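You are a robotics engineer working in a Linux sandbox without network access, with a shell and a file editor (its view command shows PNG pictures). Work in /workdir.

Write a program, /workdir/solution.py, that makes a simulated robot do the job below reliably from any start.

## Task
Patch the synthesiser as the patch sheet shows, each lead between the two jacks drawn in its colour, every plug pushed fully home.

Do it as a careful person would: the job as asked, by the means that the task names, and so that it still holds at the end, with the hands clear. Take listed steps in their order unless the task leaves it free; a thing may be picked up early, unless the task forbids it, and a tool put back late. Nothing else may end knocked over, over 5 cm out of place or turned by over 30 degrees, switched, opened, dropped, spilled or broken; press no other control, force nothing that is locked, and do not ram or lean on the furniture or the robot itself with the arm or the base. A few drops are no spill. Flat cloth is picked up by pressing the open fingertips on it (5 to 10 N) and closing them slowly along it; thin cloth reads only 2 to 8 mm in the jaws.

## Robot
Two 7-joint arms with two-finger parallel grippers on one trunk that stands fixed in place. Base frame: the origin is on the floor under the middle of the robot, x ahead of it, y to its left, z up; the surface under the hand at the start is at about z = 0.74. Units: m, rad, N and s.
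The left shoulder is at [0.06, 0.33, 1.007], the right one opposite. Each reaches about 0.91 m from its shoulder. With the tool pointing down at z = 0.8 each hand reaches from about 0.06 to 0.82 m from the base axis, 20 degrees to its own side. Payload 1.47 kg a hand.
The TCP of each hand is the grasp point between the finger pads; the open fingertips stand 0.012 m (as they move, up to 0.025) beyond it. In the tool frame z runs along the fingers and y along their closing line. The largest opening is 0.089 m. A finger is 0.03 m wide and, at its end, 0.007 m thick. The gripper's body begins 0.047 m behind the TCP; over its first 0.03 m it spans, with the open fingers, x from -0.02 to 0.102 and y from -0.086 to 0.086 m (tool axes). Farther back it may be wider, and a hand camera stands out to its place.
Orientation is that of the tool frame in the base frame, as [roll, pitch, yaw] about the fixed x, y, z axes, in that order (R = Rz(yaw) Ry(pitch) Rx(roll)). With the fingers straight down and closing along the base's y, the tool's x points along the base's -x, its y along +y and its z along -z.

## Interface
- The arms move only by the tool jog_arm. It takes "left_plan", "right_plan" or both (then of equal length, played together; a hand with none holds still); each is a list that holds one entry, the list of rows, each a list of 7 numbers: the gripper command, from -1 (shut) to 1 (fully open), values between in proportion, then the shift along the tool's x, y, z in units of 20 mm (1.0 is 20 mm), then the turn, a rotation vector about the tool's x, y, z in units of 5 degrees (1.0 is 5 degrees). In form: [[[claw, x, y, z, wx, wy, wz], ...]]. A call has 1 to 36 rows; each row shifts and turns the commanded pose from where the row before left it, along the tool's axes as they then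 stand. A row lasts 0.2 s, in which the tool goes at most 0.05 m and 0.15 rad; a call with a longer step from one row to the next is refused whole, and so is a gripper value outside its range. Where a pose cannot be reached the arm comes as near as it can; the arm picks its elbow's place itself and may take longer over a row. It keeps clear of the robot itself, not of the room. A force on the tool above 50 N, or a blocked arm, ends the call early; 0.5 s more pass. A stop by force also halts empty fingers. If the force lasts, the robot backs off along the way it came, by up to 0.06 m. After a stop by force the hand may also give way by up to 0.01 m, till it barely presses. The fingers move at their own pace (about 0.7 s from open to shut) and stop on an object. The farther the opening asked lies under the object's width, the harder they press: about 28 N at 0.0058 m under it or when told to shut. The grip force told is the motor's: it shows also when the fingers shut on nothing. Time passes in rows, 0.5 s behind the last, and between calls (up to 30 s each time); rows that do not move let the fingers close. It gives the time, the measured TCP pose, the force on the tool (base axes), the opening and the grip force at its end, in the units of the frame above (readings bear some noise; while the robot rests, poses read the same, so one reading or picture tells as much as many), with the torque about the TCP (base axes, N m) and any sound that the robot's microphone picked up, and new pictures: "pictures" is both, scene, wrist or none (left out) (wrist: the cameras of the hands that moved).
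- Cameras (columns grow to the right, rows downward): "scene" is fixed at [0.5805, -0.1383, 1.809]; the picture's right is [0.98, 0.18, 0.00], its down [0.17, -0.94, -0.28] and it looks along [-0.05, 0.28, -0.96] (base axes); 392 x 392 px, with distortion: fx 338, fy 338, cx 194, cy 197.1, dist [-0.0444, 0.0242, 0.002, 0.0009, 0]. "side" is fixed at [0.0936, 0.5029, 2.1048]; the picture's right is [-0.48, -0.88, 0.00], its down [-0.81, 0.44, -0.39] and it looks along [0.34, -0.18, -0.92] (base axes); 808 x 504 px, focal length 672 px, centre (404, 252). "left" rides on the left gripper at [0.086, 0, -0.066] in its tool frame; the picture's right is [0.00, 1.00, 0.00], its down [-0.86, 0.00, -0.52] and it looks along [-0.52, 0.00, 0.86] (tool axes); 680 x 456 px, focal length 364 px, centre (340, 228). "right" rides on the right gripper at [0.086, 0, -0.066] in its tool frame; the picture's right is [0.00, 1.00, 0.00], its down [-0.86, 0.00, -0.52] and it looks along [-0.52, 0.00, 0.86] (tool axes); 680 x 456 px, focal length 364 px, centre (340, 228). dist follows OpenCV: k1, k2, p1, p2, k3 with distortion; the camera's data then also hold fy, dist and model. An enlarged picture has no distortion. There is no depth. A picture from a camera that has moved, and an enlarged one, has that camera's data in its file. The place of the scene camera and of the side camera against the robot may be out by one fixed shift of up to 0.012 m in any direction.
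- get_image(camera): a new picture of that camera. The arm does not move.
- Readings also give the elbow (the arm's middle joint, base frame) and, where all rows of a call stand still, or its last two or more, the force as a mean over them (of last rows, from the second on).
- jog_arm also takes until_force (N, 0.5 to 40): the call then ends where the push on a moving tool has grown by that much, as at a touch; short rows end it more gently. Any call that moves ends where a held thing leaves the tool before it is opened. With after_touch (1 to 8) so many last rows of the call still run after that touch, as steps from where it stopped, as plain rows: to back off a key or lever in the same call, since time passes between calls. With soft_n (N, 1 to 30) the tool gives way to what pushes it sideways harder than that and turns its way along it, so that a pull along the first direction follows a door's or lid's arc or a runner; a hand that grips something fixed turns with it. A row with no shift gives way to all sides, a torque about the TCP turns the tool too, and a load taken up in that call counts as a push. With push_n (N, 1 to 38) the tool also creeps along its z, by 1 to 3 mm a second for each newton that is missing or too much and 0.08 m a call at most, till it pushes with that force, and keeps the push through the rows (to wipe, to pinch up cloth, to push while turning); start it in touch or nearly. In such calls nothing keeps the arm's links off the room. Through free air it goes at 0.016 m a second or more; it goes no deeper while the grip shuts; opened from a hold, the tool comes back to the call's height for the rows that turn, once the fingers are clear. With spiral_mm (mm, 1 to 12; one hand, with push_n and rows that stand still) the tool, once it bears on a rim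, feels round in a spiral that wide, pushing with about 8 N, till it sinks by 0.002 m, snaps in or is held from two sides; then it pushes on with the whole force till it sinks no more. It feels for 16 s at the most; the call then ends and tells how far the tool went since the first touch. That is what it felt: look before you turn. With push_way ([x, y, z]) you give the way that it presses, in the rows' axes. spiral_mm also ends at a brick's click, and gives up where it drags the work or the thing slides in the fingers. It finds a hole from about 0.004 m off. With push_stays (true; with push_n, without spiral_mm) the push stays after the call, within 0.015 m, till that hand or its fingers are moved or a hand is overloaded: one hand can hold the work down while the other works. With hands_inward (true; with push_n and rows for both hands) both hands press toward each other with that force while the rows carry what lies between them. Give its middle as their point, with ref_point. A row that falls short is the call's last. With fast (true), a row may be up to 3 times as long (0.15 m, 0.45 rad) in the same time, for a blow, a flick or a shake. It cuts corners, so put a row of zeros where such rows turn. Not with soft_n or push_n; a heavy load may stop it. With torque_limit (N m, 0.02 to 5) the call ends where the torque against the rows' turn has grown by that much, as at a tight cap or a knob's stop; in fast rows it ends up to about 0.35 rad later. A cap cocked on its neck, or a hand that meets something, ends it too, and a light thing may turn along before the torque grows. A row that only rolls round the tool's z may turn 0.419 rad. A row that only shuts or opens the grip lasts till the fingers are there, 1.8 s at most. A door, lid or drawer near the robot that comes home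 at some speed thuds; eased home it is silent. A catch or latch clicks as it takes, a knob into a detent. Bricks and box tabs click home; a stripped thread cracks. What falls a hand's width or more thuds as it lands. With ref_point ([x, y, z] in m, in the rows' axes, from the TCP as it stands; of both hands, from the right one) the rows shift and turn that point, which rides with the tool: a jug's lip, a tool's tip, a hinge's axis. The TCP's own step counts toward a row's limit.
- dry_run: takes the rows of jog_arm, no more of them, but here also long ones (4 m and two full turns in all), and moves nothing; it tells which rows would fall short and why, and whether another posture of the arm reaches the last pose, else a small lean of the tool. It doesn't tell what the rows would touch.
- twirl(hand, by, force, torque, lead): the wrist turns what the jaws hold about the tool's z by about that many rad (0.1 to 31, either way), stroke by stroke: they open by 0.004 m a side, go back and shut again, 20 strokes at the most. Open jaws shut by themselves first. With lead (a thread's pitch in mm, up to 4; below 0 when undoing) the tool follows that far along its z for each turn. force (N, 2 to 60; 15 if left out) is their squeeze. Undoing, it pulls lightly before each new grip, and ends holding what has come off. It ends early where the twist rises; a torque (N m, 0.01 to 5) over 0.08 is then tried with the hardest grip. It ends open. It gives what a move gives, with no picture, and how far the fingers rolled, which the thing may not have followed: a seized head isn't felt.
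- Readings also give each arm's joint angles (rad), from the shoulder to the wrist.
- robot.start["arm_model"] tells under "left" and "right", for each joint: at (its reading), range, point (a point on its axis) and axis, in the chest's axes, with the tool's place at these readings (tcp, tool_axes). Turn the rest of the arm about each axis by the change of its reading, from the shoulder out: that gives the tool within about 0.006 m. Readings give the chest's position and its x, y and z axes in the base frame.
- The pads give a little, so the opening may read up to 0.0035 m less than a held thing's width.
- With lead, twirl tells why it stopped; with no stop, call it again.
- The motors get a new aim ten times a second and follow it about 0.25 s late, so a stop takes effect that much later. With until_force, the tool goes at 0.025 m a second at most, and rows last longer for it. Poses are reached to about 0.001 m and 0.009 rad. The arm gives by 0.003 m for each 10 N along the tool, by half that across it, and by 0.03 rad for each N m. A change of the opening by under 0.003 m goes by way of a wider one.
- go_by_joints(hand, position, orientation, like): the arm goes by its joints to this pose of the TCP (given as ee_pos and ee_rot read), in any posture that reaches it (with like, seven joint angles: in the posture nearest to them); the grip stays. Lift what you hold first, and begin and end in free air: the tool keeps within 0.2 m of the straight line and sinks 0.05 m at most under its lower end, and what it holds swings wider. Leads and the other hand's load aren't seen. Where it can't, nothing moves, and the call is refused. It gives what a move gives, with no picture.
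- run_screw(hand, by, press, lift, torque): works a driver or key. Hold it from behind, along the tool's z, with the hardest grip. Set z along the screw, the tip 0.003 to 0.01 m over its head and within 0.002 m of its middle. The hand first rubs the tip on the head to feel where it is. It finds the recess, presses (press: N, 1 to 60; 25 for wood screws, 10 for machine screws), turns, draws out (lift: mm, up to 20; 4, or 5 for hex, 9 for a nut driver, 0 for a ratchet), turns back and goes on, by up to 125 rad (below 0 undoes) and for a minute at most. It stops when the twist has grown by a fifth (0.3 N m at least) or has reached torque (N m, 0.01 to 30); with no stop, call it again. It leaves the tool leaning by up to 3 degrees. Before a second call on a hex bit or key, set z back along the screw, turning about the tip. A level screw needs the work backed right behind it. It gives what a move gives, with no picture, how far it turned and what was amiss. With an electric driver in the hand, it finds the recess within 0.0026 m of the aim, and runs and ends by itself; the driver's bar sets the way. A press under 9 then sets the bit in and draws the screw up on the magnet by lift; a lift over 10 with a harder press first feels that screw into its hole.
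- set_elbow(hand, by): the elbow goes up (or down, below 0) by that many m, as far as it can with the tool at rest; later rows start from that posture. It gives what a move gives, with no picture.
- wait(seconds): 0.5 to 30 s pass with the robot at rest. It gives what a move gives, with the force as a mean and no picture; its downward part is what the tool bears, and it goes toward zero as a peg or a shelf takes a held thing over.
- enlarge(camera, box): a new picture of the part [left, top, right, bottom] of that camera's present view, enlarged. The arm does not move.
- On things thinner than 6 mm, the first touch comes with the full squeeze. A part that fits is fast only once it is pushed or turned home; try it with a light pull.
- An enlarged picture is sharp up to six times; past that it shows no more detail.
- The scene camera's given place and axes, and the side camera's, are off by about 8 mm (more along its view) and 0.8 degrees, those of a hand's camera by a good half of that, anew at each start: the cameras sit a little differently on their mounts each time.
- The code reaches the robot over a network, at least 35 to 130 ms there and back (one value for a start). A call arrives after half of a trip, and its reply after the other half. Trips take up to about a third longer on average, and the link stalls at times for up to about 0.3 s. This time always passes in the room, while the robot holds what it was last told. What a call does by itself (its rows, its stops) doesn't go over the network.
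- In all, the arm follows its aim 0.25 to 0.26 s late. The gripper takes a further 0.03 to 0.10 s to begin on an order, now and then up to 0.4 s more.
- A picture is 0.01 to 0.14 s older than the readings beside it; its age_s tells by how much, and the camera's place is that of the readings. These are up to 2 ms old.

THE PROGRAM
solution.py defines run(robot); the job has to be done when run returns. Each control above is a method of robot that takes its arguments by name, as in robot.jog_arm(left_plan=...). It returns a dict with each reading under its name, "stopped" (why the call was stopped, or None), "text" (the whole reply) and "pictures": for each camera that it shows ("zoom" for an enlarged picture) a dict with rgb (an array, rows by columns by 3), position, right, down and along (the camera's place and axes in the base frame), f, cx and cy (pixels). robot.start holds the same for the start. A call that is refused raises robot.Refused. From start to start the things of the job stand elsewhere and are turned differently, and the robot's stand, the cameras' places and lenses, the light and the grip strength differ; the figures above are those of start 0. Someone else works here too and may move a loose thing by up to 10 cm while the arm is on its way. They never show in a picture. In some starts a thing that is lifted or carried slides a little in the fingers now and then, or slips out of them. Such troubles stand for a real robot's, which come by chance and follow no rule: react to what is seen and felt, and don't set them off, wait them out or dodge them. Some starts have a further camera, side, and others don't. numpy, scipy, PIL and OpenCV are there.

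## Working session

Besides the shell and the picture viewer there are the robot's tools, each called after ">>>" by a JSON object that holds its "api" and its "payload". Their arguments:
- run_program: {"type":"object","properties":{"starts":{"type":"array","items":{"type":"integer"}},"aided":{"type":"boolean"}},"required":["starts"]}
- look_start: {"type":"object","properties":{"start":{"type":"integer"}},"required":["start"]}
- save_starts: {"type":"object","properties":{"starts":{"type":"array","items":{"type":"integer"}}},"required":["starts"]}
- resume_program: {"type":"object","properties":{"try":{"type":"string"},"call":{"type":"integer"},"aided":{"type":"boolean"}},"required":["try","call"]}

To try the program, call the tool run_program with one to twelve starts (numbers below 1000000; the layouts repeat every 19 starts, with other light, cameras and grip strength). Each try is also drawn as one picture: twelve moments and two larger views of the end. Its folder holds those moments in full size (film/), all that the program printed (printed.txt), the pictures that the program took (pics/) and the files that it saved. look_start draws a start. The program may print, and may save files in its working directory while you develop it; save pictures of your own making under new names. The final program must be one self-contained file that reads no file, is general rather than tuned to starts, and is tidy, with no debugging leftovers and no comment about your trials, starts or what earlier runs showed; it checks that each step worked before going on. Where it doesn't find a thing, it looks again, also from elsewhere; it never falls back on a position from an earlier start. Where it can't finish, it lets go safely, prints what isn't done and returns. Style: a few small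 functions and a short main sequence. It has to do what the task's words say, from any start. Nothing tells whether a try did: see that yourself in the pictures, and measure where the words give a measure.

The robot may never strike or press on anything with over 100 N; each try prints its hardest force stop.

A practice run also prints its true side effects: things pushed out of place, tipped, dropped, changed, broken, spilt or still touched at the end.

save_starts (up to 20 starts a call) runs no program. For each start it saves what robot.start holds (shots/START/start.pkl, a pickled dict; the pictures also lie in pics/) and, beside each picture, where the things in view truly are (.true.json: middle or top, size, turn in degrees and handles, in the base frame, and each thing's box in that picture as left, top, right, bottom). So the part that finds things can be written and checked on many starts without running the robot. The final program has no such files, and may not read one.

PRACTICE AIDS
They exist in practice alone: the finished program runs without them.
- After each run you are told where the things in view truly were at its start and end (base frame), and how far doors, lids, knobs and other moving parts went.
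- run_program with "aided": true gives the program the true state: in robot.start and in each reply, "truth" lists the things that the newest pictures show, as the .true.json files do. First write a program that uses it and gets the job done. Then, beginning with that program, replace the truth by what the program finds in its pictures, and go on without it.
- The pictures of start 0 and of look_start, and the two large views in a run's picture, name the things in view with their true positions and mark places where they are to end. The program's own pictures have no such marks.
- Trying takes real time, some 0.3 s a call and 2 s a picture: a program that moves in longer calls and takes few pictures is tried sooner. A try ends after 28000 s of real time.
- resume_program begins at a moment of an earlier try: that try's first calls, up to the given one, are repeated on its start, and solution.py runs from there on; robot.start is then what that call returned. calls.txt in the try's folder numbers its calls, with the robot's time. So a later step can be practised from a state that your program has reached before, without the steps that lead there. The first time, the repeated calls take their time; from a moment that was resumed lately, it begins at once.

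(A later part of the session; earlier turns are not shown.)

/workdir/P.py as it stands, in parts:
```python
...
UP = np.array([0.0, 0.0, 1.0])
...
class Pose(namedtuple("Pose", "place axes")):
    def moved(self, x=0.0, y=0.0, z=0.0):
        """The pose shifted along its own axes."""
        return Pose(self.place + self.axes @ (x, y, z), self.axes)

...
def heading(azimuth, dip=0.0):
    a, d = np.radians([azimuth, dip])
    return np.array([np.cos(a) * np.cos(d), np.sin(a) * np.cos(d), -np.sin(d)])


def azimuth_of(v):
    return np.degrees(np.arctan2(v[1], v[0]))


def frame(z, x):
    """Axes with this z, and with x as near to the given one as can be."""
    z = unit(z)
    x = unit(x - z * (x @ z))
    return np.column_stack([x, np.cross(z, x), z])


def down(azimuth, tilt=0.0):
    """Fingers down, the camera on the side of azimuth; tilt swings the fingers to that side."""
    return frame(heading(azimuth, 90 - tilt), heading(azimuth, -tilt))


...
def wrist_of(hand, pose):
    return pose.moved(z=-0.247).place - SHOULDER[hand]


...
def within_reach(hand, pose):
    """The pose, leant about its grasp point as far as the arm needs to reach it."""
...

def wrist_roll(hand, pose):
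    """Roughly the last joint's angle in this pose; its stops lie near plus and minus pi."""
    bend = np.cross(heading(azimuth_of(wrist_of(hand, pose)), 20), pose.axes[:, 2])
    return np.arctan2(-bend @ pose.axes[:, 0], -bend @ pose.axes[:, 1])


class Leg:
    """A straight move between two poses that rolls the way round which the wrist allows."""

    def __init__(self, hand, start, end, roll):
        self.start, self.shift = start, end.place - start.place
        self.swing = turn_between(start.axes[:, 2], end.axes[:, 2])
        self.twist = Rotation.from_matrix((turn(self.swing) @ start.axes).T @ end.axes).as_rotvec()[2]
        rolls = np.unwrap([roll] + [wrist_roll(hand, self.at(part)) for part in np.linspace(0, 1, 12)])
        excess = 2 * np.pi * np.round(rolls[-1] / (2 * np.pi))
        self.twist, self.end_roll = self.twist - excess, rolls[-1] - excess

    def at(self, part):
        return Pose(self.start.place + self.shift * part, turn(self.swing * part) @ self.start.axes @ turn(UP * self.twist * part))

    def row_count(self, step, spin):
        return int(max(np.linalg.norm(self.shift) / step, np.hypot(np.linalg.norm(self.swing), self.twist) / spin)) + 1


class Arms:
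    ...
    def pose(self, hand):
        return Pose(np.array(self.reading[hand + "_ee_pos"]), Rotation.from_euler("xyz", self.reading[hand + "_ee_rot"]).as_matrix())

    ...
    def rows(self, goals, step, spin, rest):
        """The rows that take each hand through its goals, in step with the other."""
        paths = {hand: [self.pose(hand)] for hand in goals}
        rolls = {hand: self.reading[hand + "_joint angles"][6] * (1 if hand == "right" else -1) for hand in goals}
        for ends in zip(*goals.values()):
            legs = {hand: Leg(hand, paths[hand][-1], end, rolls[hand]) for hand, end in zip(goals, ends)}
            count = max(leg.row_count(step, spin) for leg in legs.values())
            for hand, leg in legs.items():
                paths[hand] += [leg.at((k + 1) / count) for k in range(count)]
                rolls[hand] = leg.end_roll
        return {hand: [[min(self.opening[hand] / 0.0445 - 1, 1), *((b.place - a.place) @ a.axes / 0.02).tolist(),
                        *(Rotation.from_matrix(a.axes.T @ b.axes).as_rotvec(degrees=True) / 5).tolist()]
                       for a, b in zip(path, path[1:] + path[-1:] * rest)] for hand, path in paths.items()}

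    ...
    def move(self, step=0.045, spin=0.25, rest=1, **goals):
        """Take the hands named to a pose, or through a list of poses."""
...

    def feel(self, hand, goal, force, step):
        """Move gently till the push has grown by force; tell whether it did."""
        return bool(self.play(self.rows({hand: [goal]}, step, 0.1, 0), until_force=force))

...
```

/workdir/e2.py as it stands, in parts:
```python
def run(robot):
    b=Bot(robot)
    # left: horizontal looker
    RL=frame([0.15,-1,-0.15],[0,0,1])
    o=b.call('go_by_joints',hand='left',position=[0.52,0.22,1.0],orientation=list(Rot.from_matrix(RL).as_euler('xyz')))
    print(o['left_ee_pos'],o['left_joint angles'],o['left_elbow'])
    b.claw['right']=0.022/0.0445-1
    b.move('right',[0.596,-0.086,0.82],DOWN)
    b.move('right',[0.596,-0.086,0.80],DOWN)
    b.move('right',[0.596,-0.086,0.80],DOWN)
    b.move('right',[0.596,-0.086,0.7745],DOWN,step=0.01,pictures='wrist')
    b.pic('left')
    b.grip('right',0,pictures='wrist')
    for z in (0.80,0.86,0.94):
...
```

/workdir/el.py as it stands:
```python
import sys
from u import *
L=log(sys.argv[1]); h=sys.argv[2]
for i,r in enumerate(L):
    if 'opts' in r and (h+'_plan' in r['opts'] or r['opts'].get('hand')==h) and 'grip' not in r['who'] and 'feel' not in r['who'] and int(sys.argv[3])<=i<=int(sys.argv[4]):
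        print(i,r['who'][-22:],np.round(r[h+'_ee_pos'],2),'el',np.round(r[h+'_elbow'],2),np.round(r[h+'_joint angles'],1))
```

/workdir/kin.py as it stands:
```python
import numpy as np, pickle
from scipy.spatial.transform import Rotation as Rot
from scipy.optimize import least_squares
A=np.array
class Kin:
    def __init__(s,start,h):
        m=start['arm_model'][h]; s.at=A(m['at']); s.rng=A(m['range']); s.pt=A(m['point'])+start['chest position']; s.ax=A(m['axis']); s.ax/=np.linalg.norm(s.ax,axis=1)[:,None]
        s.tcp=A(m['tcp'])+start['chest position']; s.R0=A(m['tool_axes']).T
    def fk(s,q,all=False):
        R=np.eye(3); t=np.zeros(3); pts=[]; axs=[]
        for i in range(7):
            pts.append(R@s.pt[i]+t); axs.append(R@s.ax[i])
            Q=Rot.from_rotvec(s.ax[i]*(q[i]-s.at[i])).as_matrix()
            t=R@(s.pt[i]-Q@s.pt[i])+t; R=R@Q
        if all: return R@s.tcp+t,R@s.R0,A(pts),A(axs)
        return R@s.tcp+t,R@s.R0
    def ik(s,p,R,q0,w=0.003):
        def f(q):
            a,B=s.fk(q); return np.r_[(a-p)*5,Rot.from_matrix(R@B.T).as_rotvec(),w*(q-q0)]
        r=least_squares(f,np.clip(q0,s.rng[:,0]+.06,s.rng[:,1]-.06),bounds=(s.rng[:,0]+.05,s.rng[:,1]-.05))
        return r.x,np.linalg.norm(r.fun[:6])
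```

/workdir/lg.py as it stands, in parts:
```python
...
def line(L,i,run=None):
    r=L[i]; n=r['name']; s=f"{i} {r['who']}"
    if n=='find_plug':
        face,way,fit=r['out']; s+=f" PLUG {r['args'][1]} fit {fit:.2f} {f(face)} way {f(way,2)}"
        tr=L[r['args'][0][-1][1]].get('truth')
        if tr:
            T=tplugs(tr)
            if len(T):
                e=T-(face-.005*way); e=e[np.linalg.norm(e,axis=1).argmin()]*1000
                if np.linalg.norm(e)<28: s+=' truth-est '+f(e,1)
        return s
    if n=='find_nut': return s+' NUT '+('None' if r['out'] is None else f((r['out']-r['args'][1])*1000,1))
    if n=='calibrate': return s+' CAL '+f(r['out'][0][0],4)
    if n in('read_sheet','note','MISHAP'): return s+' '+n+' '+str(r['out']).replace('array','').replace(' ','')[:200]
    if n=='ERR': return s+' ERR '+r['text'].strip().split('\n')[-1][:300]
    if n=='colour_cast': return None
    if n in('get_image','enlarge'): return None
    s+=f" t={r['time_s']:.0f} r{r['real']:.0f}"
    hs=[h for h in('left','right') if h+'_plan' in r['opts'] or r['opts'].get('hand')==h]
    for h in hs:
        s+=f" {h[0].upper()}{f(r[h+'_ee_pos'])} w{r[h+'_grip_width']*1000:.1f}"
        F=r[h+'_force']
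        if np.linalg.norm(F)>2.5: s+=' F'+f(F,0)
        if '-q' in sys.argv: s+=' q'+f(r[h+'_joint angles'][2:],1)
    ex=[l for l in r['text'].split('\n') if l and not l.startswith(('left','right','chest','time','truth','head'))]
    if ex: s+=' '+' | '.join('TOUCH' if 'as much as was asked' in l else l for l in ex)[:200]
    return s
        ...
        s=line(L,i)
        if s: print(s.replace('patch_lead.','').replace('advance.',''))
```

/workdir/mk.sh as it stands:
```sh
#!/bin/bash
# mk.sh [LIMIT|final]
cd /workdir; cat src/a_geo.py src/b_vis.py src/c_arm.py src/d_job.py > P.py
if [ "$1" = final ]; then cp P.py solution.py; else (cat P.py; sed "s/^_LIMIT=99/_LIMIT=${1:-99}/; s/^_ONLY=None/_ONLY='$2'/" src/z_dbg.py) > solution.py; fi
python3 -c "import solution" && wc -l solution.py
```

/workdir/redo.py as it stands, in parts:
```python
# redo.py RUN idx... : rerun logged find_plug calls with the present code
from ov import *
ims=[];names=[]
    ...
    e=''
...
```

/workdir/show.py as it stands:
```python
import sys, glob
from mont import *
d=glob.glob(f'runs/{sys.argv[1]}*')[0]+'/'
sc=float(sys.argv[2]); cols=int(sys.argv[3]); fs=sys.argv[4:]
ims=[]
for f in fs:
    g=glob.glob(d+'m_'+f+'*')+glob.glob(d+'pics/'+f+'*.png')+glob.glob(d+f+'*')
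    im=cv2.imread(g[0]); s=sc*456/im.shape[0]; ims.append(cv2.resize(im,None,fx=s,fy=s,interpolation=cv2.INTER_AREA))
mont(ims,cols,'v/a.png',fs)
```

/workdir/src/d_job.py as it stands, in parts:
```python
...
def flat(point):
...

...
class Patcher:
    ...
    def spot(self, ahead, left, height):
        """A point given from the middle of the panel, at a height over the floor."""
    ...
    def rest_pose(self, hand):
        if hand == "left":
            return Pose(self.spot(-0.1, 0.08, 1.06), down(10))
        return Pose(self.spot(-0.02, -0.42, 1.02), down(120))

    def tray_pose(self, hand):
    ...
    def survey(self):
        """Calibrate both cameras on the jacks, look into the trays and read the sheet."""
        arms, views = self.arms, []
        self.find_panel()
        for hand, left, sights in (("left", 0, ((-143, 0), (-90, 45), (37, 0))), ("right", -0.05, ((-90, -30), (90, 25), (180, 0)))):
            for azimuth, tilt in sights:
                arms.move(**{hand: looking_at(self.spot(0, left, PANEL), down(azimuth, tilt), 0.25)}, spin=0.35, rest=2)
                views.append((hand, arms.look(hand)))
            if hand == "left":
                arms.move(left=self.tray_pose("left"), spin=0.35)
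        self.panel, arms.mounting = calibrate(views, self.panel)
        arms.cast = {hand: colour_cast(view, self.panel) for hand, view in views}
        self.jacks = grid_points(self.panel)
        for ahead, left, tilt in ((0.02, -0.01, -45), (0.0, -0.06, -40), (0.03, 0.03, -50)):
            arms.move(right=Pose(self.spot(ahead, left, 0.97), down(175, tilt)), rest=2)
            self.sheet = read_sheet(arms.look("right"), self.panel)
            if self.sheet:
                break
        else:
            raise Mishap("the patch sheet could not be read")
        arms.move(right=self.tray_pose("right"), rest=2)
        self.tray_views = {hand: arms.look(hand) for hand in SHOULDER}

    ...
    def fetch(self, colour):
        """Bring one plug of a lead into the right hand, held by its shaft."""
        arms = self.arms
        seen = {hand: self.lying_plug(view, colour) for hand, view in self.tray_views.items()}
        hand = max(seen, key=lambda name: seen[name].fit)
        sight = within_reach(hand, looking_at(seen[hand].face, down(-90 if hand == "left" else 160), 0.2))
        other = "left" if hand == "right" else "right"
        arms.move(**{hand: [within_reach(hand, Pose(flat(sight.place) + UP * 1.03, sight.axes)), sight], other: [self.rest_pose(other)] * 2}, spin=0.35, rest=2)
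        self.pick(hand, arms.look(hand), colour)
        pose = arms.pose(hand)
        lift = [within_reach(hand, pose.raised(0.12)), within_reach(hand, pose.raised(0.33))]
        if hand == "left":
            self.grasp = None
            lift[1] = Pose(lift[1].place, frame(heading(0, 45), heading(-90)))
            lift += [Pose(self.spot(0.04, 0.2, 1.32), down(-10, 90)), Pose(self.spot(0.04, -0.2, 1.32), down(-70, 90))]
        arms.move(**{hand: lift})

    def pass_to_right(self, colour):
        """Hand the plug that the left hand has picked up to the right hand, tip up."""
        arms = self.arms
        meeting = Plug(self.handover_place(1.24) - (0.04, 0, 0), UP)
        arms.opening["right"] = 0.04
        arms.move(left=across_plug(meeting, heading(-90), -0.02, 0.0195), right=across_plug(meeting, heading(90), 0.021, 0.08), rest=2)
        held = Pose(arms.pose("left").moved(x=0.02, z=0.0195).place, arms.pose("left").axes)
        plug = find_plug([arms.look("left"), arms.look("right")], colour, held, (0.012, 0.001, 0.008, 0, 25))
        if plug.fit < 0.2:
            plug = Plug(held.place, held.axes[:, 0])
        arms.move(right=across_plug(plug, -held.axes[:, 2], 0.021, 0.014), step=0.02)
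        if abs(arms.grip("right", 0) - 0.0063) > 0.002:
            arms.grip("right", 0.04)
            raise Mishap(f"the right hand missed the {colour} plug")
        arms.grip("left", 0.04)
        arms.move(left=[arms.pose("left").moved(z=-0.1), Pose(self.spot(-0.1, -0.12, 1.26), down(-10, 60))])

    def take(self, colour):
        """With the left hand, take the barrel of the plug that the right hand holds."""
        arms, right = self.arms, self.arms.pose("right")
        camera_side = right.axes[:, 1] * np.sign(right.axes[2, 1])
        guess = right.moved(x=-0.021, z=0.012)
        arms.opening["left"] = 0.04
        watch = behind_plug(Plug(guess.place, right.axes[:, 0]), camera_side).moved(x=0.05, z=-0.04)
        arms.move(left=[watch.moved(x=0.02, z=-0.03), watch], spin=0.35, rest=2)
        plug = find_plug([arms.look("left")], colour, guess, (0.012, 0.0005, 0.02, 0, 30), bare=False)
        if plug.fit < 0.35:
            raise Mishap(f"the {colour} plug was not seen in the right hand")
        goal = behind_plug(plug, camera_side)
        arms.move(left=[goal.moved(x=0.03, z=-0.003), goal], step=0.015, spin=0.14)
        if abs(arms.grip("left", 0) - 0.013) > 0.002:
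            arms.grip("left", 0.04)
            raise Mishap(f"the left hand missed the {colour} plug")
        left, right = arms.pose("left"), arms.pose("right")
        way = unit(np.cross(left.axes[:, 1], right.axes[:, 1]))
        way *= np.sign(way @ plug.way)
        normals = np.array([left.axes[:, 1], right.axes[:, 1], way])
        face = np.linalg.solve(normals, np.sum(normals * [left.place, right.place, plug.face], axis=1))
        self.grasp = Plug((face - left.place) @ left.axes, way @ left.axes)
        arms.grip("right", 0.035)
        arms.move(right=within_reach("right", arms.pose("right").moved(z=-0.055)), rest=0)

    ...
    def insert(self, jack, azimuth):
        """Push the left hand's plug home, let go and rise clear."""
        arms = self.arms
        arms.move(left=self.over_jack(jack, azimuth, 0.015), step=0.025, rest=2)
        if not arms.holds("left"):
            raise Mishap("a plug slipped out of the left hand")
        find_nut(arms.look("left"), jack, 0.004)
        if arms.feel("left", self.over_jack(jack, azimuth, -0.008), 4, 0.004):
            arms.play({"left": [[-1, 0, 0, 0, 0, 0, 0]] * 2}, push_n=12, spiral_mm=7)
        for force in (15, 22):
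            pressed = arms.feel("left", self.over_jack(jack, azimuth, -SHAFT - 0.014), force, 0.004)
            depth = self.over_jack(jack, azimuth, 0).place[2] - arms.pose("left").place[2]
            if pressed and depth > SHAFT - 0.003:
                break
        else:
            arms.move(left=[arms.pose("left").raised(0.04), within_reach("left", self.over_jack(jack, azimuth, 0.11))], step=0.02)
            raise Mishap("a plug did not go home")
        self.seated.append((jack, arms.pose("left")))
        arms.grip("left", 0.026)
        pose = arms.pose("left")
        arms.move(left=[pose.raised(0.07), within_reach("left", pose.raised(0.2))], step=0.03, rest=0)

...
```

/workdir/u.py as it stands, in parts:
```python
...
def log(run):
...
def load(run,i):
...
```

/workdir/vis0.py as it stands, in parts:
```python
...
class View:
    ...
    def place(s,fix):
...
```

View /workdir/runs/009_start16/film.png

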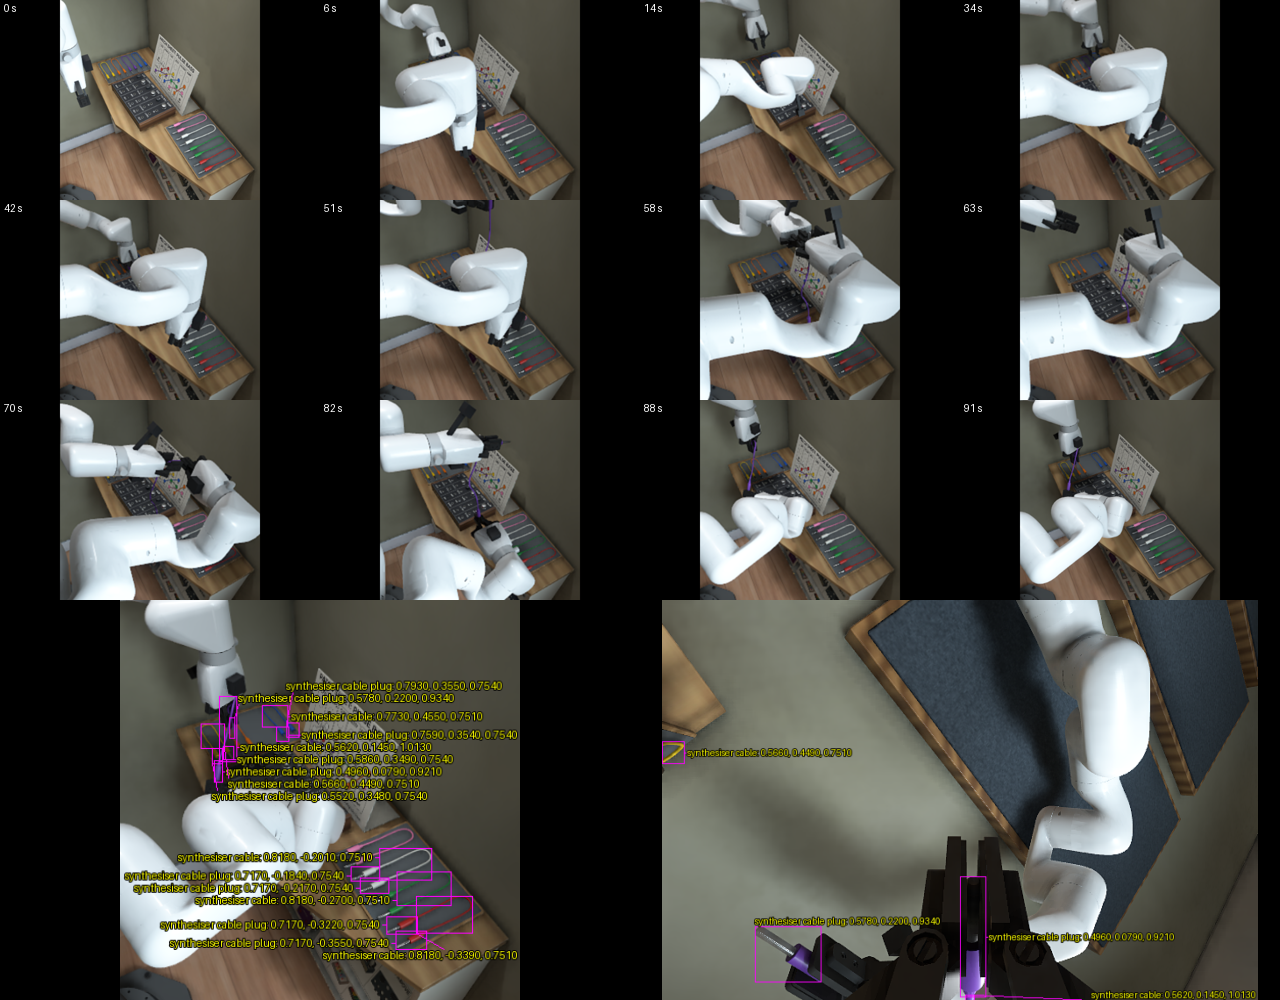

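```bash
cd /workdir && python3 - <<'E'
s=open('src/c_arm.py').read()
a=s.index('def wrist_roll'); b=s.index('class Leg')
s=s[:a]+'''def posture(hand, pose):
    """Roughly the joint angles in this pose with the elbow up; the last joint's stops lie near plus and minus pi."""
    bearing, side = azimuth_of(wrist_of(hand, pose)), 1 if hand == "right" else -1
    forearm = frame(heading(bearing, 20), -UP)
    fingers, bend = pose.axes[:, 2] @ forearm, np.cross(pose.axes[:, 2], forearm[:, 2]) @ pose.axes
    return np.array([side * np.radians(bearing), 0.3, 0, 1.5, side * np.arctan2(fingers[1], fingers[0]),
                     np.arccos(fingers[2]), side * np.arctan2(bend[0], bend[1])])


'''+s[b:]
s=s.replace('''        rolls = np.unwrap([roll] + [wrist_roll(hand, self.at(part)) for part in np.linspace(0, 1, 12)])
        excess = 2 * np.pi * np.round(rolls[-1] / (2 * np.pi))
        self.twist, self.end_roll = self.twist - excess, rolls[-1] - excess
''','''        rolls = np.unwrap([roll] + [posture(hand, self.at(part))[6] for part in np.linspace(0, 1, 12)])
        excess = 2 * np.pi * np.round(rolls[-1] / (2 * np.pi))
        self.twist -= excess if hand == "right" else -excess
        self.end_roll = rolls[-1] - excess
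''')
s=s.replace('''[6] * (1 if hand == "right" else -1) for hand in goals}''','''[6] for hand in goals}''')
s=s.replace('''    def feel(self''','''    def swing(self, hand, goal, inward=0.0):
        """Cross free air by the joints, which also sets the elbow up, or that far towards the robot's middle."""
        like = posture(hand, goal) + np.array([1, 0, -1, 0, 0.5, 0, 0]) * inward
        try:
            self.reading = self.robot.go_by_joints(hand=hand, position=goal.place.tolist(), like=like.tolist(),
                                                   orientation=Rotation.from_matrix(goal.axes).as_euler("xyz").tolist())
        except self.robot.Refused:
            self.move(**{hand: goal})

    def feel(self''')
open('src/c_arm.py','w').write(s)
E
./mk.sh 9; python3 - <<'E'
import os; os.chdir('/workdir')
from P import *
from u import *
from kin import Kin
s=pickle.load(open('shots/0/start.pkl','rb'))
for run,h,idx in (('009_start16','left',(0,2,4,6,8,31,42,43,52)),('007_start16','left',(44,51,59,70)),('009_start0','right',(9,11,25,43,51,59,67))):
  for i in idx:
    r=log(run)[i]; p=Pose(np.array(r[h+'_ee_pos']),Rotation.from_euler('xyz',r[h+'_ee_rot']).as_matrix()); print(h[0],np.round(r[h+'_joint angles'],1),np.round(posture(h,p),1))
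K=Kin(s,'left')
for S in ((.52,.215),(.63,.095),(.52,.095)):
  for x in (-.07,.14):
    p=within_reach('left',Pose(np.r_[S,0]+(x,.26,1.0),down(-90)))
    for inw in (0,.4,.6):
        q,e=K.ik(p.place,p.axes,posture('left',p)+np.array([1,0,-1,0,.5,0,0])*inw); t,R,pts,ax=K.fk(q,True); print(S,x,inw,q.round(1),'el',pts[3].round(2),'housing',(pts[3]+ax[3]*.11).round(2),'%.3f'%e)
E
```

```text
801 solution.py
l [ 0.3 -0.   0.   1.7  0.   1.4 -2.8] [ 0.4  0.3  0.   1.5  0.   1.2 -2.8]
l [ 0.4  0.4  0.   1.5 -0.   1.2 -2.1] [ 0.4  0.3  0.   1.5 -0.   1.2 -2.1]
l [-0.1  0.4  0.   1.8  0.9  1.2 -2.1] [-0.1  0.3  0.   1.5  0.8  1.4 -1.9]
l [ 0.7  0.5 -0.4  1.4  0.2  1.2  0.9] [ 0.4  0.3  0.   1.5 -0.   1.2  1. ]
l [-0.1  0.5 -0.1  1.5  0.2  1.2 -1.8] [-0.1  0.3  0.   1.5  0.2  1.3 -1.8]
l [ 0.   0.8 -0.1  1.2  0.1  1.2 -1.7] [-0.   0.3  0.   1.5 -0.   1.2 -1.6]
l [ 0.6  0.4 -0.2  1.3  1.7  0.8 -1.6] [ 0.4  0.3  0.   1.5  1.9  0.9 -2. ]
l [ 0.5  0.6 -0.2  1.2  1.7  1.2 -1.8] [ 0.4  0.3  0.   1.5  1.7  1.2 -1.9]
l [ 0.4  0.7  0.9  1.  -1.7  1.3  1.4] [ 1.   0.3  0.   1.5 -1.4  0.9  1.8]
l [ 0.9  0.6  0.1  1.  -1.2  1.   1.3] [ 1.   0.3  0.   1.5 -1.4  0.9  1.7]
l [ 0.9  0.6  0.   1.1 -1.4  0.9  1.5] [ 1.   0.3  0.   1.5 -1.6  0.9  1.9]
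l [ 0.3  0.3 -0.1  1.5  0.   1.4  2.2] [0.2 0.3 0.  1.5 0.  1.2 2.2]
l [-0.2  0.5  0.5  1.4  0.3  1.6 -2. ] [ 0.2  0.3  0.   1.5  0.5  1.6 -2.2]
r [0.5 0.3 0.2 1.9 0.6 0.7 1.8] [0.6 0.3 0.  1.5 0.5 1.  1.9]
r [ 0.1  0.4  0.6  1.8  0.1  0.8 -1. ] [ 0.6  0.3  0.   1.5  0.4  1.  -1.1]
r [-0.1  0.3  0.5  1.8 -0.2  1.1 -2.4] [ 0.4  0.3  0.   1.5 -0.   1.2 -2.5]
r [-0.3  0.1  0.2  1.7  1.5  1.7 -1.8] [-0.1  0.3  0.   1.5  1.5  1.7 -1.9]
r [-0.2  0.4  0.2  1.6  1.5  1.5 -0.1] [ 0.   0.3  0.   1.5  1.6  1.6 -0. ]
r [-0.3  0.5  0.1  2.1  1.4  1.6  0.6] [-0.1  0.3  0.   1.5  1.5  1.7  1.2]
r [0.3 1.  0.4 1.4 1.2 1.5 1.4] [0.6 0.3 0.  1.5 1.5 1.8 1.8]
(0.52, 0.215) -0.07 0 [-0.4 -0.2  0.   2.2  0.   1.2 -1.9] el [0.05 0.33 1.3 ] housing [0.02 0.43 1.3 ] 0.000
(0.52, 0.215) -0.07 0.4 [ 0.  -0.2 -0.3  2.2 -0.1  1.2 -1.9] el [0.05 0.35 1.3 ] housing [0.01 0.45 1.3 ] 0.000
(0.52, 0.215) -0.07 0.6 [ 0.2 -0.2 -0.5  2.2 -0.1  1.2 -1.8] el [0.04 0.36 1.3 ] housing [0.01 0.46 1.29] 0.000
(0.52, 0.215) 0.14 0 [-0.2  0.5  0.   1.2  0.   1.4 -1.8] el [0.24 0.37 1.24] housing [0.22 0.48 1.24] 0.000
(0.52, 0.215) 0.14 0.4 [ 0.   0.5 -0.4  1.2  0.2  1.4 -1.9] el [0.25 0.34 1.23] housing [0.22 0.45 1.25] 0.000
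(0.52, 0.215) 0.14 0.6 [ 0.1  0.6 -0.6  1.2  0.3  1.4 -2. ] el [0.26 0.33 1.23] housing [0.22 0.43 1.26] 0.000
(0.63, 0.095) -0.07 0 [-0.   0.1  0.   1.8  0.   1.2 -1.6] el [0.14 0.33 1.29] housing [0.13 0.44 1.29] 0.000
(0.63, 0.095) -0.07 0.4 [ 0.4  0.1 -0.4  1.8  0.   1.2 -1.7] el [0.14 0.32 1.29] housing [0.13 0.43 1.3 ] 0.000
(0.63, 0.095) -0.07 0.6 [ 0.6  0.1 -0.6  1.8  0.1  1.2 -1.7] el [0.14 0.32 1.29] housing [0.13 0.43 1.3 ] 0.000
(0.63, 0.095) 0.14 0 [-0.   0.8 -0.   0.9  0.   1.3 -1.6] el [0.3  0.34 1.18] housing [0.3  0.45 1.18] 0.000
(0.63, 0.095) 0.14 0.4 [ 0.1  0.8 -0.3  0.9  0.3  1.3 -1.7] el [0.31 0.32 1.17] housing [0.29 0.42 1.2 ] 0.000
(0.63, 0.095) 0.14 0.6 [ 0.2  0.8 -0.5  0.8  0.4  1.4 -1.7] el [0.31 0.31 1.17] housing [0.29 0.41 1.21] 0.000
(0.52, 0.095) -0.07 0 [-0.1 -0.3  0.   2.2  0.   1.2 -1.6] el [0.03 0.33 1.3 ] housing [0.02 0.44 1.3 ] 0.000
(0.52, 0.095) -0.07 0.4 [ 0.3 -0.3 -0.3  2.2 -0.1  1.2 -1.6] el [0.03 0.36 1.3 ] housing [0.03 0.46 1.29] 0.000
(0.52, 0.095) -0.07 0.6 [ 0.4 -0.3 -0.4  2.2 -0.1  1.2 -1.5] el [0.03 0.37 1.3 ] housing [0.03 0.48 1.29] 0.000
(0.52, 0.095) 0.14 0 [-0.   0.4  0.   1.4  0.   1.3 -1.6] el [0.23 0.34 1.25] housing [0.23 0.45 1.25] 0.000
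(0.52, 0.095) 0.14 0.4 [ 0.3  0.5 -0.4  1.4  0.2  1.4 -1.7] el [0.24 0.31 1.25] housing [0.22 0.41 1.27] 0.000
(0.52, 0.095) 0.14 0.6 [ 0.4  0.5 -0.6  1.3  0.3  1.4 -1.8] el [0.24 0.29 1.24] housing [0.22 0.39 1.27] 0.000
```

```bash
cd /workdir && python3 - <<'E'
s=open('src/c_arm.py').read()
s=s.replace('''    def swing(self, hand, goal, inward=0.0):
        """Cross free air by the joints, which also sets the elbow up, or that far towards the robot's middle."""
        like = posture(hand, goal) + np.array([1, 0, -1, 0, 0.5, 0, 0]) * inward
''','''    def swing(self, hand, goal):
        """Cross free air by the joints, which also brings a strayed elbow back up, clear of the wall."""
''').replace('like=like.tolist()','like=posture(hand, goal).tolist()')
open('src/c_arm.py','w').write(s)
s=open('src/d_job.py').read()
s=s.replace('''        arms.move(**{hand: [within_reach(hand, Pose(flat(sight.place) + UP * 1.03, sight.axes)), sight], other: [self.rest_pose(other)] * 2}, spin=0.35, rest=2)
''','''        arms.swing(other, self.rest_pose(other))
        arms.swing(hand, within_reach(hand, Pose(flat(sight.place) + UP * 1.02, sight.axes)))
        arms.move(**{hand: sight}, rest=2)
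''')
s=s.replace('Pose(self.spot(-0.1, 0.08, 1.06), down(10))','Pose(self.spot(-0.03, 0.02, 1.08), down(-30))')
s=s.replace('Pose(self.spot(0.04, 0.2, 1.32), down(-10, 90))','Pose(self.spot(0.04, 0.16, 1.3), frame(heading(-25, 35), heading(-90, -45)))')
s=s.replace('''        arms.move(left=[watch.moved(x=0.02, z=-0.03), watch], spin=0.35, rest=2)
''','''        arms.swing("left", watch.moved(x=0.015, z=-0.02))
        arms.move(left=watch, rest=2)
''')
s=s.replace('Pose(self.spot(-0.1, -0.12, 1.26), down(-10, 60))]','Pose(self.spot(-0.03, -0.05, 1.12), down(-70, 10))]')
s=s.replace('''                arms.move(left=self.tray_pose("left"), spin=0.35)''','''                arms.swing("left", self.tray_pose("left"))''')
s=s.replace('''        arms.move(right=self.tray_pose("right"), rest=2)
''','''        arms.move(right=self.tray_pose("right"), rest=2)
''')
open('src/d_job.py','w').write(s)
s=open('lg.py').read()
s=s.replace("l.startswith(('left','right','chest','time','truth','head'))","l.startswith(('left','right','chest','time','truth','head','stops so far','hardest press'))")
open('lg.py','w').write(s)
E
cat > sm.py <<'E'
# sm.py NNN : summary of all starts of a run
import sys,glob,re
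from u import *
for d in sorted(glob.glob(f'runs/{sys.argv[1]}_*'),key=lambda x:int(re.findall(r'\d+',x)[-1])):
    run=d[5:]
    try: L=log(run)
    except Exception as e: print(run,'no log'); continue
    cal=[r for r in L if r['name']=='calibrate']; S=cal[-1]['out'][0][0] if cal else np.zeros(3)
    mv=[(i,r) for i,r in enumerate(L) if 'left_elbow' in r]
    e=max((r['left_elbow'][1]-S[1],i) for i,r in mv)
    print(f"== {run} S=({S[0]:.2f},{S[1]:.2f}) n={len(L)} t={mv[-1][1]['time_s']:.0f} real={sum(r['real'] for _,r in mv)/60:.0f}min elbow {e[0]:.3f}@{e[1]}", open(d+'/printed.txt').read().strip().replace('\n',' / ')[-150:])
    out=[]; lead=''
    for i,r in enumerate(L):
        if r['name']=='note' and r['who']=='lead': lead=r['out'][0]
        w=r['who'].replace('patch_lead.','').replace('advance.','')
        if r['name']=='MISHAP': out.append(f"{i} {lead} {w}: {r['out'][0][:90]}")
        if r['name']=='ERR' and 'Mishap' not in r['text']: out.append(f"{i} {lead} {w} ERR {r['text'].strip().splitlines()[-1][:150]}")
        if r['name']=='find_nut' and 'insert' in w and (r['out'] is None or np.linalg.norm(r['out']-r['args'][1])>.0015): out.append(f"{i} {lead} nut "+('None' if r['out'] is None else str(((r['out']-r['args'][1])*1000).round(1))))
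        if 'opts' in r:
            for l in r['text'].split('\n'):
                if 'leant' in l or 'left the' in l or 'first touch' in l or (l.startswith('heard') and 'snap' not in l) or 'short' in l: out.append(f"{i} {lead} {w}: {l[:110]}")
    print('\n'.join('   '+o for o in out[:int(sys.argv[2]) if len(sys.argv)>2 else 14]))
E
./mk.sh 9
```

```text
803 solution.py
```

>>> {"api": "run_program", "payload": {"starts": [0,16,5,11], "aided": true}}

```text
start 0: the program ran to its end; ended at 405 s after 226 calls; force stops 0; side effects: patch yellow a is still touched; patch yellow b is still touched; picture: runs/010_start0/film.png
truly, at the start (base frame, m): synthesiser cable middle [0.718, -0.103, 0.751]; synthesiser cable plug middle [0.617, -0.086, 0.754], turned -90.0 degrees; synthesiser cable plug middle [0.618, -0.12, 0.754], turned -90.0 degrees; synthesiser cable middle [0.6, 0.552, 0.751]; synthesiser cable plug middle [0.584, 0.451, 0.754], turned 0.0 degrees; synthesiser cable plug middle [0.618, 0.451, 0.754], turned 0.0 degrees; synthesiser cable middle [0.719, -0.241, 0.751]; synthesiser cable plug middle [0.618, -0.224, 0.754], turned -90.0 degrees; synthesiser cable plug middle [0.619, -0.258, 0.754], turned -90.0 degrees; synthesiser cable middle [0.462, 0.55, 0.751]; synthesiser cable plug middle [0.446, 0.45, 0.754], turned 0.0 degrees; synthesiser cable plug middle [0.48, 0.45, 0.754], turned 0.0 degrees; synthesiser cable middle [0.669, 0.552, 0.751]; synthesiser cable plug middle [0.653, 0.451, 0.754], turned 0.0 degrees; synthesiser cable plug middle [0.687, 0.452, 0.754], turned 0.0 degrees; synthesiser cable middle [0.719, -0.172, 0.751]
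truly, at the end (base frame, m): synthesiser cable middle [0.502, 0.303, 0.829]; synthesiser cable plug middle [0.563, 0.285, 0.795], turned 113.0 degrees; synthesiser cable plug middle [0.528, 0.338, 0.795], turned 108.0 degrees; synthesiser cable middle [0.517, 0.289, 0.889]; synthesiser cable plug middle [0.491, 0.34, 0.795], turned -64.0 degrees; synthesiser cable plug middle [0.521, 0.238, 0.795], turned -58.0 degrees; synthesiser cable middle [0.539, 0.258, 0.894]; synthesiser cable plug middle [0.559, 0.235, 0.795], turned 105.0 degrees; synthesiser cable plug middle [0.525, 0.288, 0.795], turned 116.0 degrees; synthesiser cable middle [0.47, 0.218, 1.014]; synthesiser cable plug middle [0.487, 0.291, 0.935], turned -67.0 degrees; synthesiser cable plug middle [0.408, 0.146, 0.923], turned -130.0 degrees; synthesiser cable middle [0.669, 0.552, 0.751]; synthesiser cable plug middle [0.653, 0.451, 0.755], turned 1.0 degrees; synthesiser cable plug middle [0.687, 0.452, 0.755], turned 0.0 degrees; synthesiser cable middle [0.719, -0.172, 0.751]
ERR Mishap('a plug did not go home')
leads 3 mishaps 3

start 16: the program ran to its end; ended at 355 s after 204 calls; force stops 0; side effects: patch purple b is still touched; picture: runs/010_start16/film.png
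truly, at the start (base frame, m): synthesiser cable middle [0.818, -0.201, 0.751]; synthesiser cable plug middle [0.717, -0.184, 0.754], turned -90.0 degrees; synthesiser cable plug middle [0.717, -0.217, 0.754], turned -90.0 degrees; synthesiser cable middle [0.704, 0.453, 0.751]; synthesiser cable plug middle [0.69, 0.352, 0.754], turned 2.0 degrees; synthesiser cable plug middle [0.724, 0.353, 0.754], turned 2.0 degrees; synthesiser cable middle [0.818, -0.339, 0.751]; synthesiser cable plug middle [0.717, -0.322, 0.754], turned -90.0 degrees; synthesiser cable plug middle [0.717, -0.355, 0.754], turned -90.0 degrees; synthesiser cable middle [0.566, 0.449, 0.751]; synthesiser cable plug middle [0.552, 0.348, 0.754], turned 2.0 degrees; synthesiser cable plug middle [0.586, 0.349, 0.754], turned 2.0 degrees; synthesiser cable middle [0.773, 0.455, 0.751]; synthesiser cable plug middle [0.759, 0.354, 0.754], turned 2.0 degrees; synthesiser cable plug middle [0.793, 0.355, 0.754], turned 2.0 degrees; synthesiser cable middle [0.818, -0.27, 0.751]
truly, at the end (base frame, m): synthesiser cable middle [0.618, 0.176, 0.837]; synthesiser cable plug middle [0.655, 0.177, 0.795], turned 104.0 degrees; synthesiser cable plug middle [0.613, 0.224, 0.795], turned 114.0 degrees; synthesiser cable middle [0.595, 0.193, 0.941]; synthesiser cable plug middle [0.575, 0.221, 0.795], turned -66.0 degrees; synthesiser cable plug middle [0.621, 0.124, 0.936], turned -51.0 degrees; synthesiser cable middle [0.596, 0.14, 0.826]; synthesiser cable plug middle [0.659, 0.127, 0.795], turned 101.0 degrees; synthesiser cable plug middle [0.617, 0.174, 0.795], turned 6.0 degrees; synthesiser cable middle [0.566, 0.449, 0.751]; synthesiser cable plug middle [0.552, 0.348, 0.754], turned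 2.0 degrees; synthesiser cable plug middle [0.586, 0.349, 0.755], turned 2.0 degrees; synthesiser cable middle [0.773, 0.455, 0.751]; synthesiser cable plug middle [0.759, 0.354, 0.754], turned 2.0 degrees; synthesiser cable plug middle [0.793, 0.355, 0.755], turned 2.0 degrees; synthesiser cable middle [0.818, -0.27, 0.751]
ERR Mishap('a plug did not go home')
leads 2 mishaps 5

start 5: the program ran to its end; ended at 863 s after 481 calls; force stops 0; side effects: none; picture: runs/010_start5/film.png
truly, at the start (base frame, m): synthesiser cable middle [0.718, -0.15, 0.751]; synthesiser cable plug middle [0.617, -0.133, 0.754], turned -90.0 degrees; synthesiser cable plug middle [0.617, -0.167, 0.754], turned -90.0 degrees; synthesiser cable middle [0.601, 0.494, 0.751]; synthesiser cable plug middle [0.584, 0.393, 0.754], turned 0.0 degrees; synthesiser cable plug middle [0.617, 0.393, 0.754], turned 0.0 degrees; synthesiser cable middle [0.718, -0.288, 0.751]; synthesiser cable plug middle [0.617, -0.271, 0.754], turned -90.0 degrees; synthesiser cable plug middle [0.617, -0.305, 0.754], turned -90.0 degrees; synthesiser cable middle [0.463, 0.494, 0.751]; synthesiser cable plug middle [0.446, 0.394, 0.754], turned 0.0 degrees; synthesiser cable plug middle [0.479, 0.394, 0.754], turned 0.0 degrees; synthesiser cable middle [0.67, 0.494, 0.751]; synthesiser cable plug middle [0.653, 0.393, 0.754], turned 0.0 degrees; synthesiser cable plug middle [0.686, 0.393, 0.754], turned 0.0 degrees; synthesiser cable middle [0.718, -0.219, 0.751]
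truly, at the end (base frame, m): synthesiser cable middle [0.583, 0.266, 0.838]; synthesiser cable plug middle [0.53, 0.276, 0.795], turned 122.0 degrees; synthesiser cable plug middle [0.568, 0.226, 0.795], turned 84.0 degrees; synthesiser cable middle [0.529, 0.226, 0.888]; synthesiser cable plug middle [0.492, 0.277, 0.795], turned -70.0 degrees; synthesiser cable plug middle [0.53, 0.176, 0.795], turned -52.0 degrees; synthesiser cable middle [0.554, 0.198, 0.894]; synthesiser cable plug middle [0.568, 0.176, 0.795], turned 98.0 degrees; synthesiser cable plug middle [0.53, 0.226, 0.795], turned 124.0 degrees; synthesiser cable middle [0.542, 0.182, 0.878]; synthesiser cable plug middle [0.492, 0.227, 0.795], turned -73.0 degrees; synthesiser cable plug middle [0.568, 0.126, 0.795], turned -52.0 degrees; synthesiser cable middle [0.547, 0.133, 0.886]; synthesiser cable plug middle [0.492, 0.177, 0.795], turned -67.0 degrees; synthesiser cable plug middle [0.568, 0.076, 0.795], turned -54.0 degrees; synthesiser cable middle [0.491, 0.117, 0.815]
leads 8 mishaps 7

start 11: the program ran to its end; ended at 211 s after 120 calls; force stops 0; side effects: patch red b is still touched; patch red a is still touched; picture: runs/010_start11/film.png
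truly, at the start (base frame, m): synthesiser cable middle [0.818, -0.15, 0.751]; synthesiser cable plug middle [0.717, -0.133, 0.754], turned -90.0 degrees; synthesiser cable plug middle [0.717, -0.167, 0.754], turned -90.0 degrees; synthesiser cable middle [0.689, 0.491, 0.751]; synthesiser cable plug middle [0.672, 0.39, 0.754], turned 0.0 degrees; synthesiser cable plug middle [0.706, 0.39, 0.754], turned 0.0 degrees; synthesiser cable middle [0.818, -0.288, 0.751]; synthesiser cable plug middle [0.717, -0.271, 0.754], turned -90.0 degrees; synthesiser cable plug middle [0.717, -0.305, 0.754], turned -90.0 degrees; synthesiser cable middle [0.551, 0.491, 0.751]; synthesiser cable plug middle [0.534, 0.39, 0.754], turned 0.0 degrees; synthesiser cable plug middle [0.568, 0.39, 0.754], turned 0.0 degrees; synthesiser cable middle [0.758, 0.491, 0.751]; synthesiser cable plug middle [0.741, 0.39, 0.754], turned 0.0 degrees; synthesiser cable plug middle [0.775, 0.39, 0.754], turned 0.0 degrees; synthesiser cable middle [0.818, -0.219, 0.751]
truly, at the end (base frame, m): synthesiser cable middle [0.598, 0.222, 0.832]; synthesiser cable plug middle [0.638, 0.223, 0.795], turned 106.0 degrees; synthesiser cable plug middle [0.596, 0.269, 0.795], turned 117.0 degrees; synthesiser cable middle [0.689, 0.491, 0.751]; synthesiser cable plug middle [0.672, 0.39, 0.754], turned 0.0 degrees; synthesiser cable plug middle [0.706, 0.39, 0.754], turned 0.0 degrees; synthesiser cable middle [0.544, 0.176, 1.002]; synthesiser cable plug middle [0.521, 0.077, 0.923], turned 6.0 degrees; synthesiser cable plug middle [0.6, 0.22, 0.934], turned 9.0 degrees; synthesiser cable middle [0.551, 0.491, 0.751]; synthesiser cable plug middle [0.534, 0.39, 0.754], turned 0.0 degrees; synthesiser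 cable plug middle [0.568, 0.39, 0.754], turned 0.0 degrees; synthesiser cable middle [0.758, 0.491, 0.751]; synthesiser cable plug middle [0.741, 0.39, 0.754], turned 0.0 degrees; synthesiser cable plug middle [0.775, 0.39, 0.754], turned 0.0 degrees; synthesiser cable middle [0.818, -0.219, 0.751]
ERR Mishap('a plug did not go home')
leads 1 mishaps 3
```

```bash
cd /workdir
python3 sm.py 010 30; python3 show.py 010_start5 1.2 2 $(ls runs/010_start5 | grep zoom | sed 's/m_//') film/11 2>&1 | tail -1
```

```text
== 010_start0 S=(0.52,0.21) n=297 t=404 real=11min elbow 0.167@164 ERR Mishap('a plug did not go home') / leads 3 mishaps 3
   197 purple insert: the left tool went since the first touch: [0.0006, 0.0002, -0.0079]
   267 yellow insert: the left tool went since the first touch: [-0.0012, 0.0001, -0.0182]
   271 yellow insert: a plug did not go home
   281 yellow insert: a plug did not go home
   288 yellow insert: the left tool went since the first touch: [-0.0014, -0.0012, -0.0176]
   292 yellow insert: a plug did not go home
== 010_start5 S=(0.53,0.15) n=626 t=863 real=25min elbow 0.216@333 leads 8 mishaps 7
   149 red insert.move: heard: pop
   150 red insert: a plug did not go home
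   228 purple insert.move: heard: pop
   229 purple insert: a plug did not go home
   236 purple insert: the left tool went since the first touch: [-0.0003, 0.0007, -0.0111]
   308 yellow insert.move: heard: pop
   309 yellow insert: a plug did not go home
   423 green catch: the right hand missed the green lead's loose plug
   440 green insert.move: heard: pop
   441 green insert: a plug did not go home
   448 green insert: the left tool went since the first touch: [-0.0004, -0.0001, -0.0172]
   602 orange insert: a plug did not go home
   611 orange insert.move: heard: pop
   612 orange insert: a plug did not go home
== 010_start11 S=(0.61,0.14) n=161 t=210 real=5min elbow 0.220@9 ERR Mishap('a plug did not go home') / leads 1 mishaps 3
   68 white insert: the left tool went since the first touch: [-0.0013, 0.0008, -0.0182]
   131 red insert: the left tool went since the first touch: [-0.0012, 0.0, -0.0178]
   135 red insert: a plug did not go home
   145 red insert: a plug did not go home
   152 red insert: the left tool went since the first touch: [-0.0012, 0.0003, -0.0155]
   156 red insert: a plug did not go home
== 010_start16 S=(0.62,0.10) n=269 t=355 real=10min elbow 0.252@186 ERR Mishap('a plug did not go home') / leads 2 mishaps 5
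   88 white insert.move: heard: pop
   89 white insert: a plug did not go home
   96 white insert: the left tool went since the first touch: [-0.0007, 0.0009, -0.0178]
   141 red insert: the left tool went since the first touch: [-0.0011, 0.0006, -0.0178]
   145 red insert: a plug did not go home
   222 purple insert: the left tool went since the first touch: [-0.0025, -0.0009, -0.0175]
   244 purple insert: a plug did not go home
   254 purple insert: a plug did not go home
   264 purple insert: a plug did not go home
```

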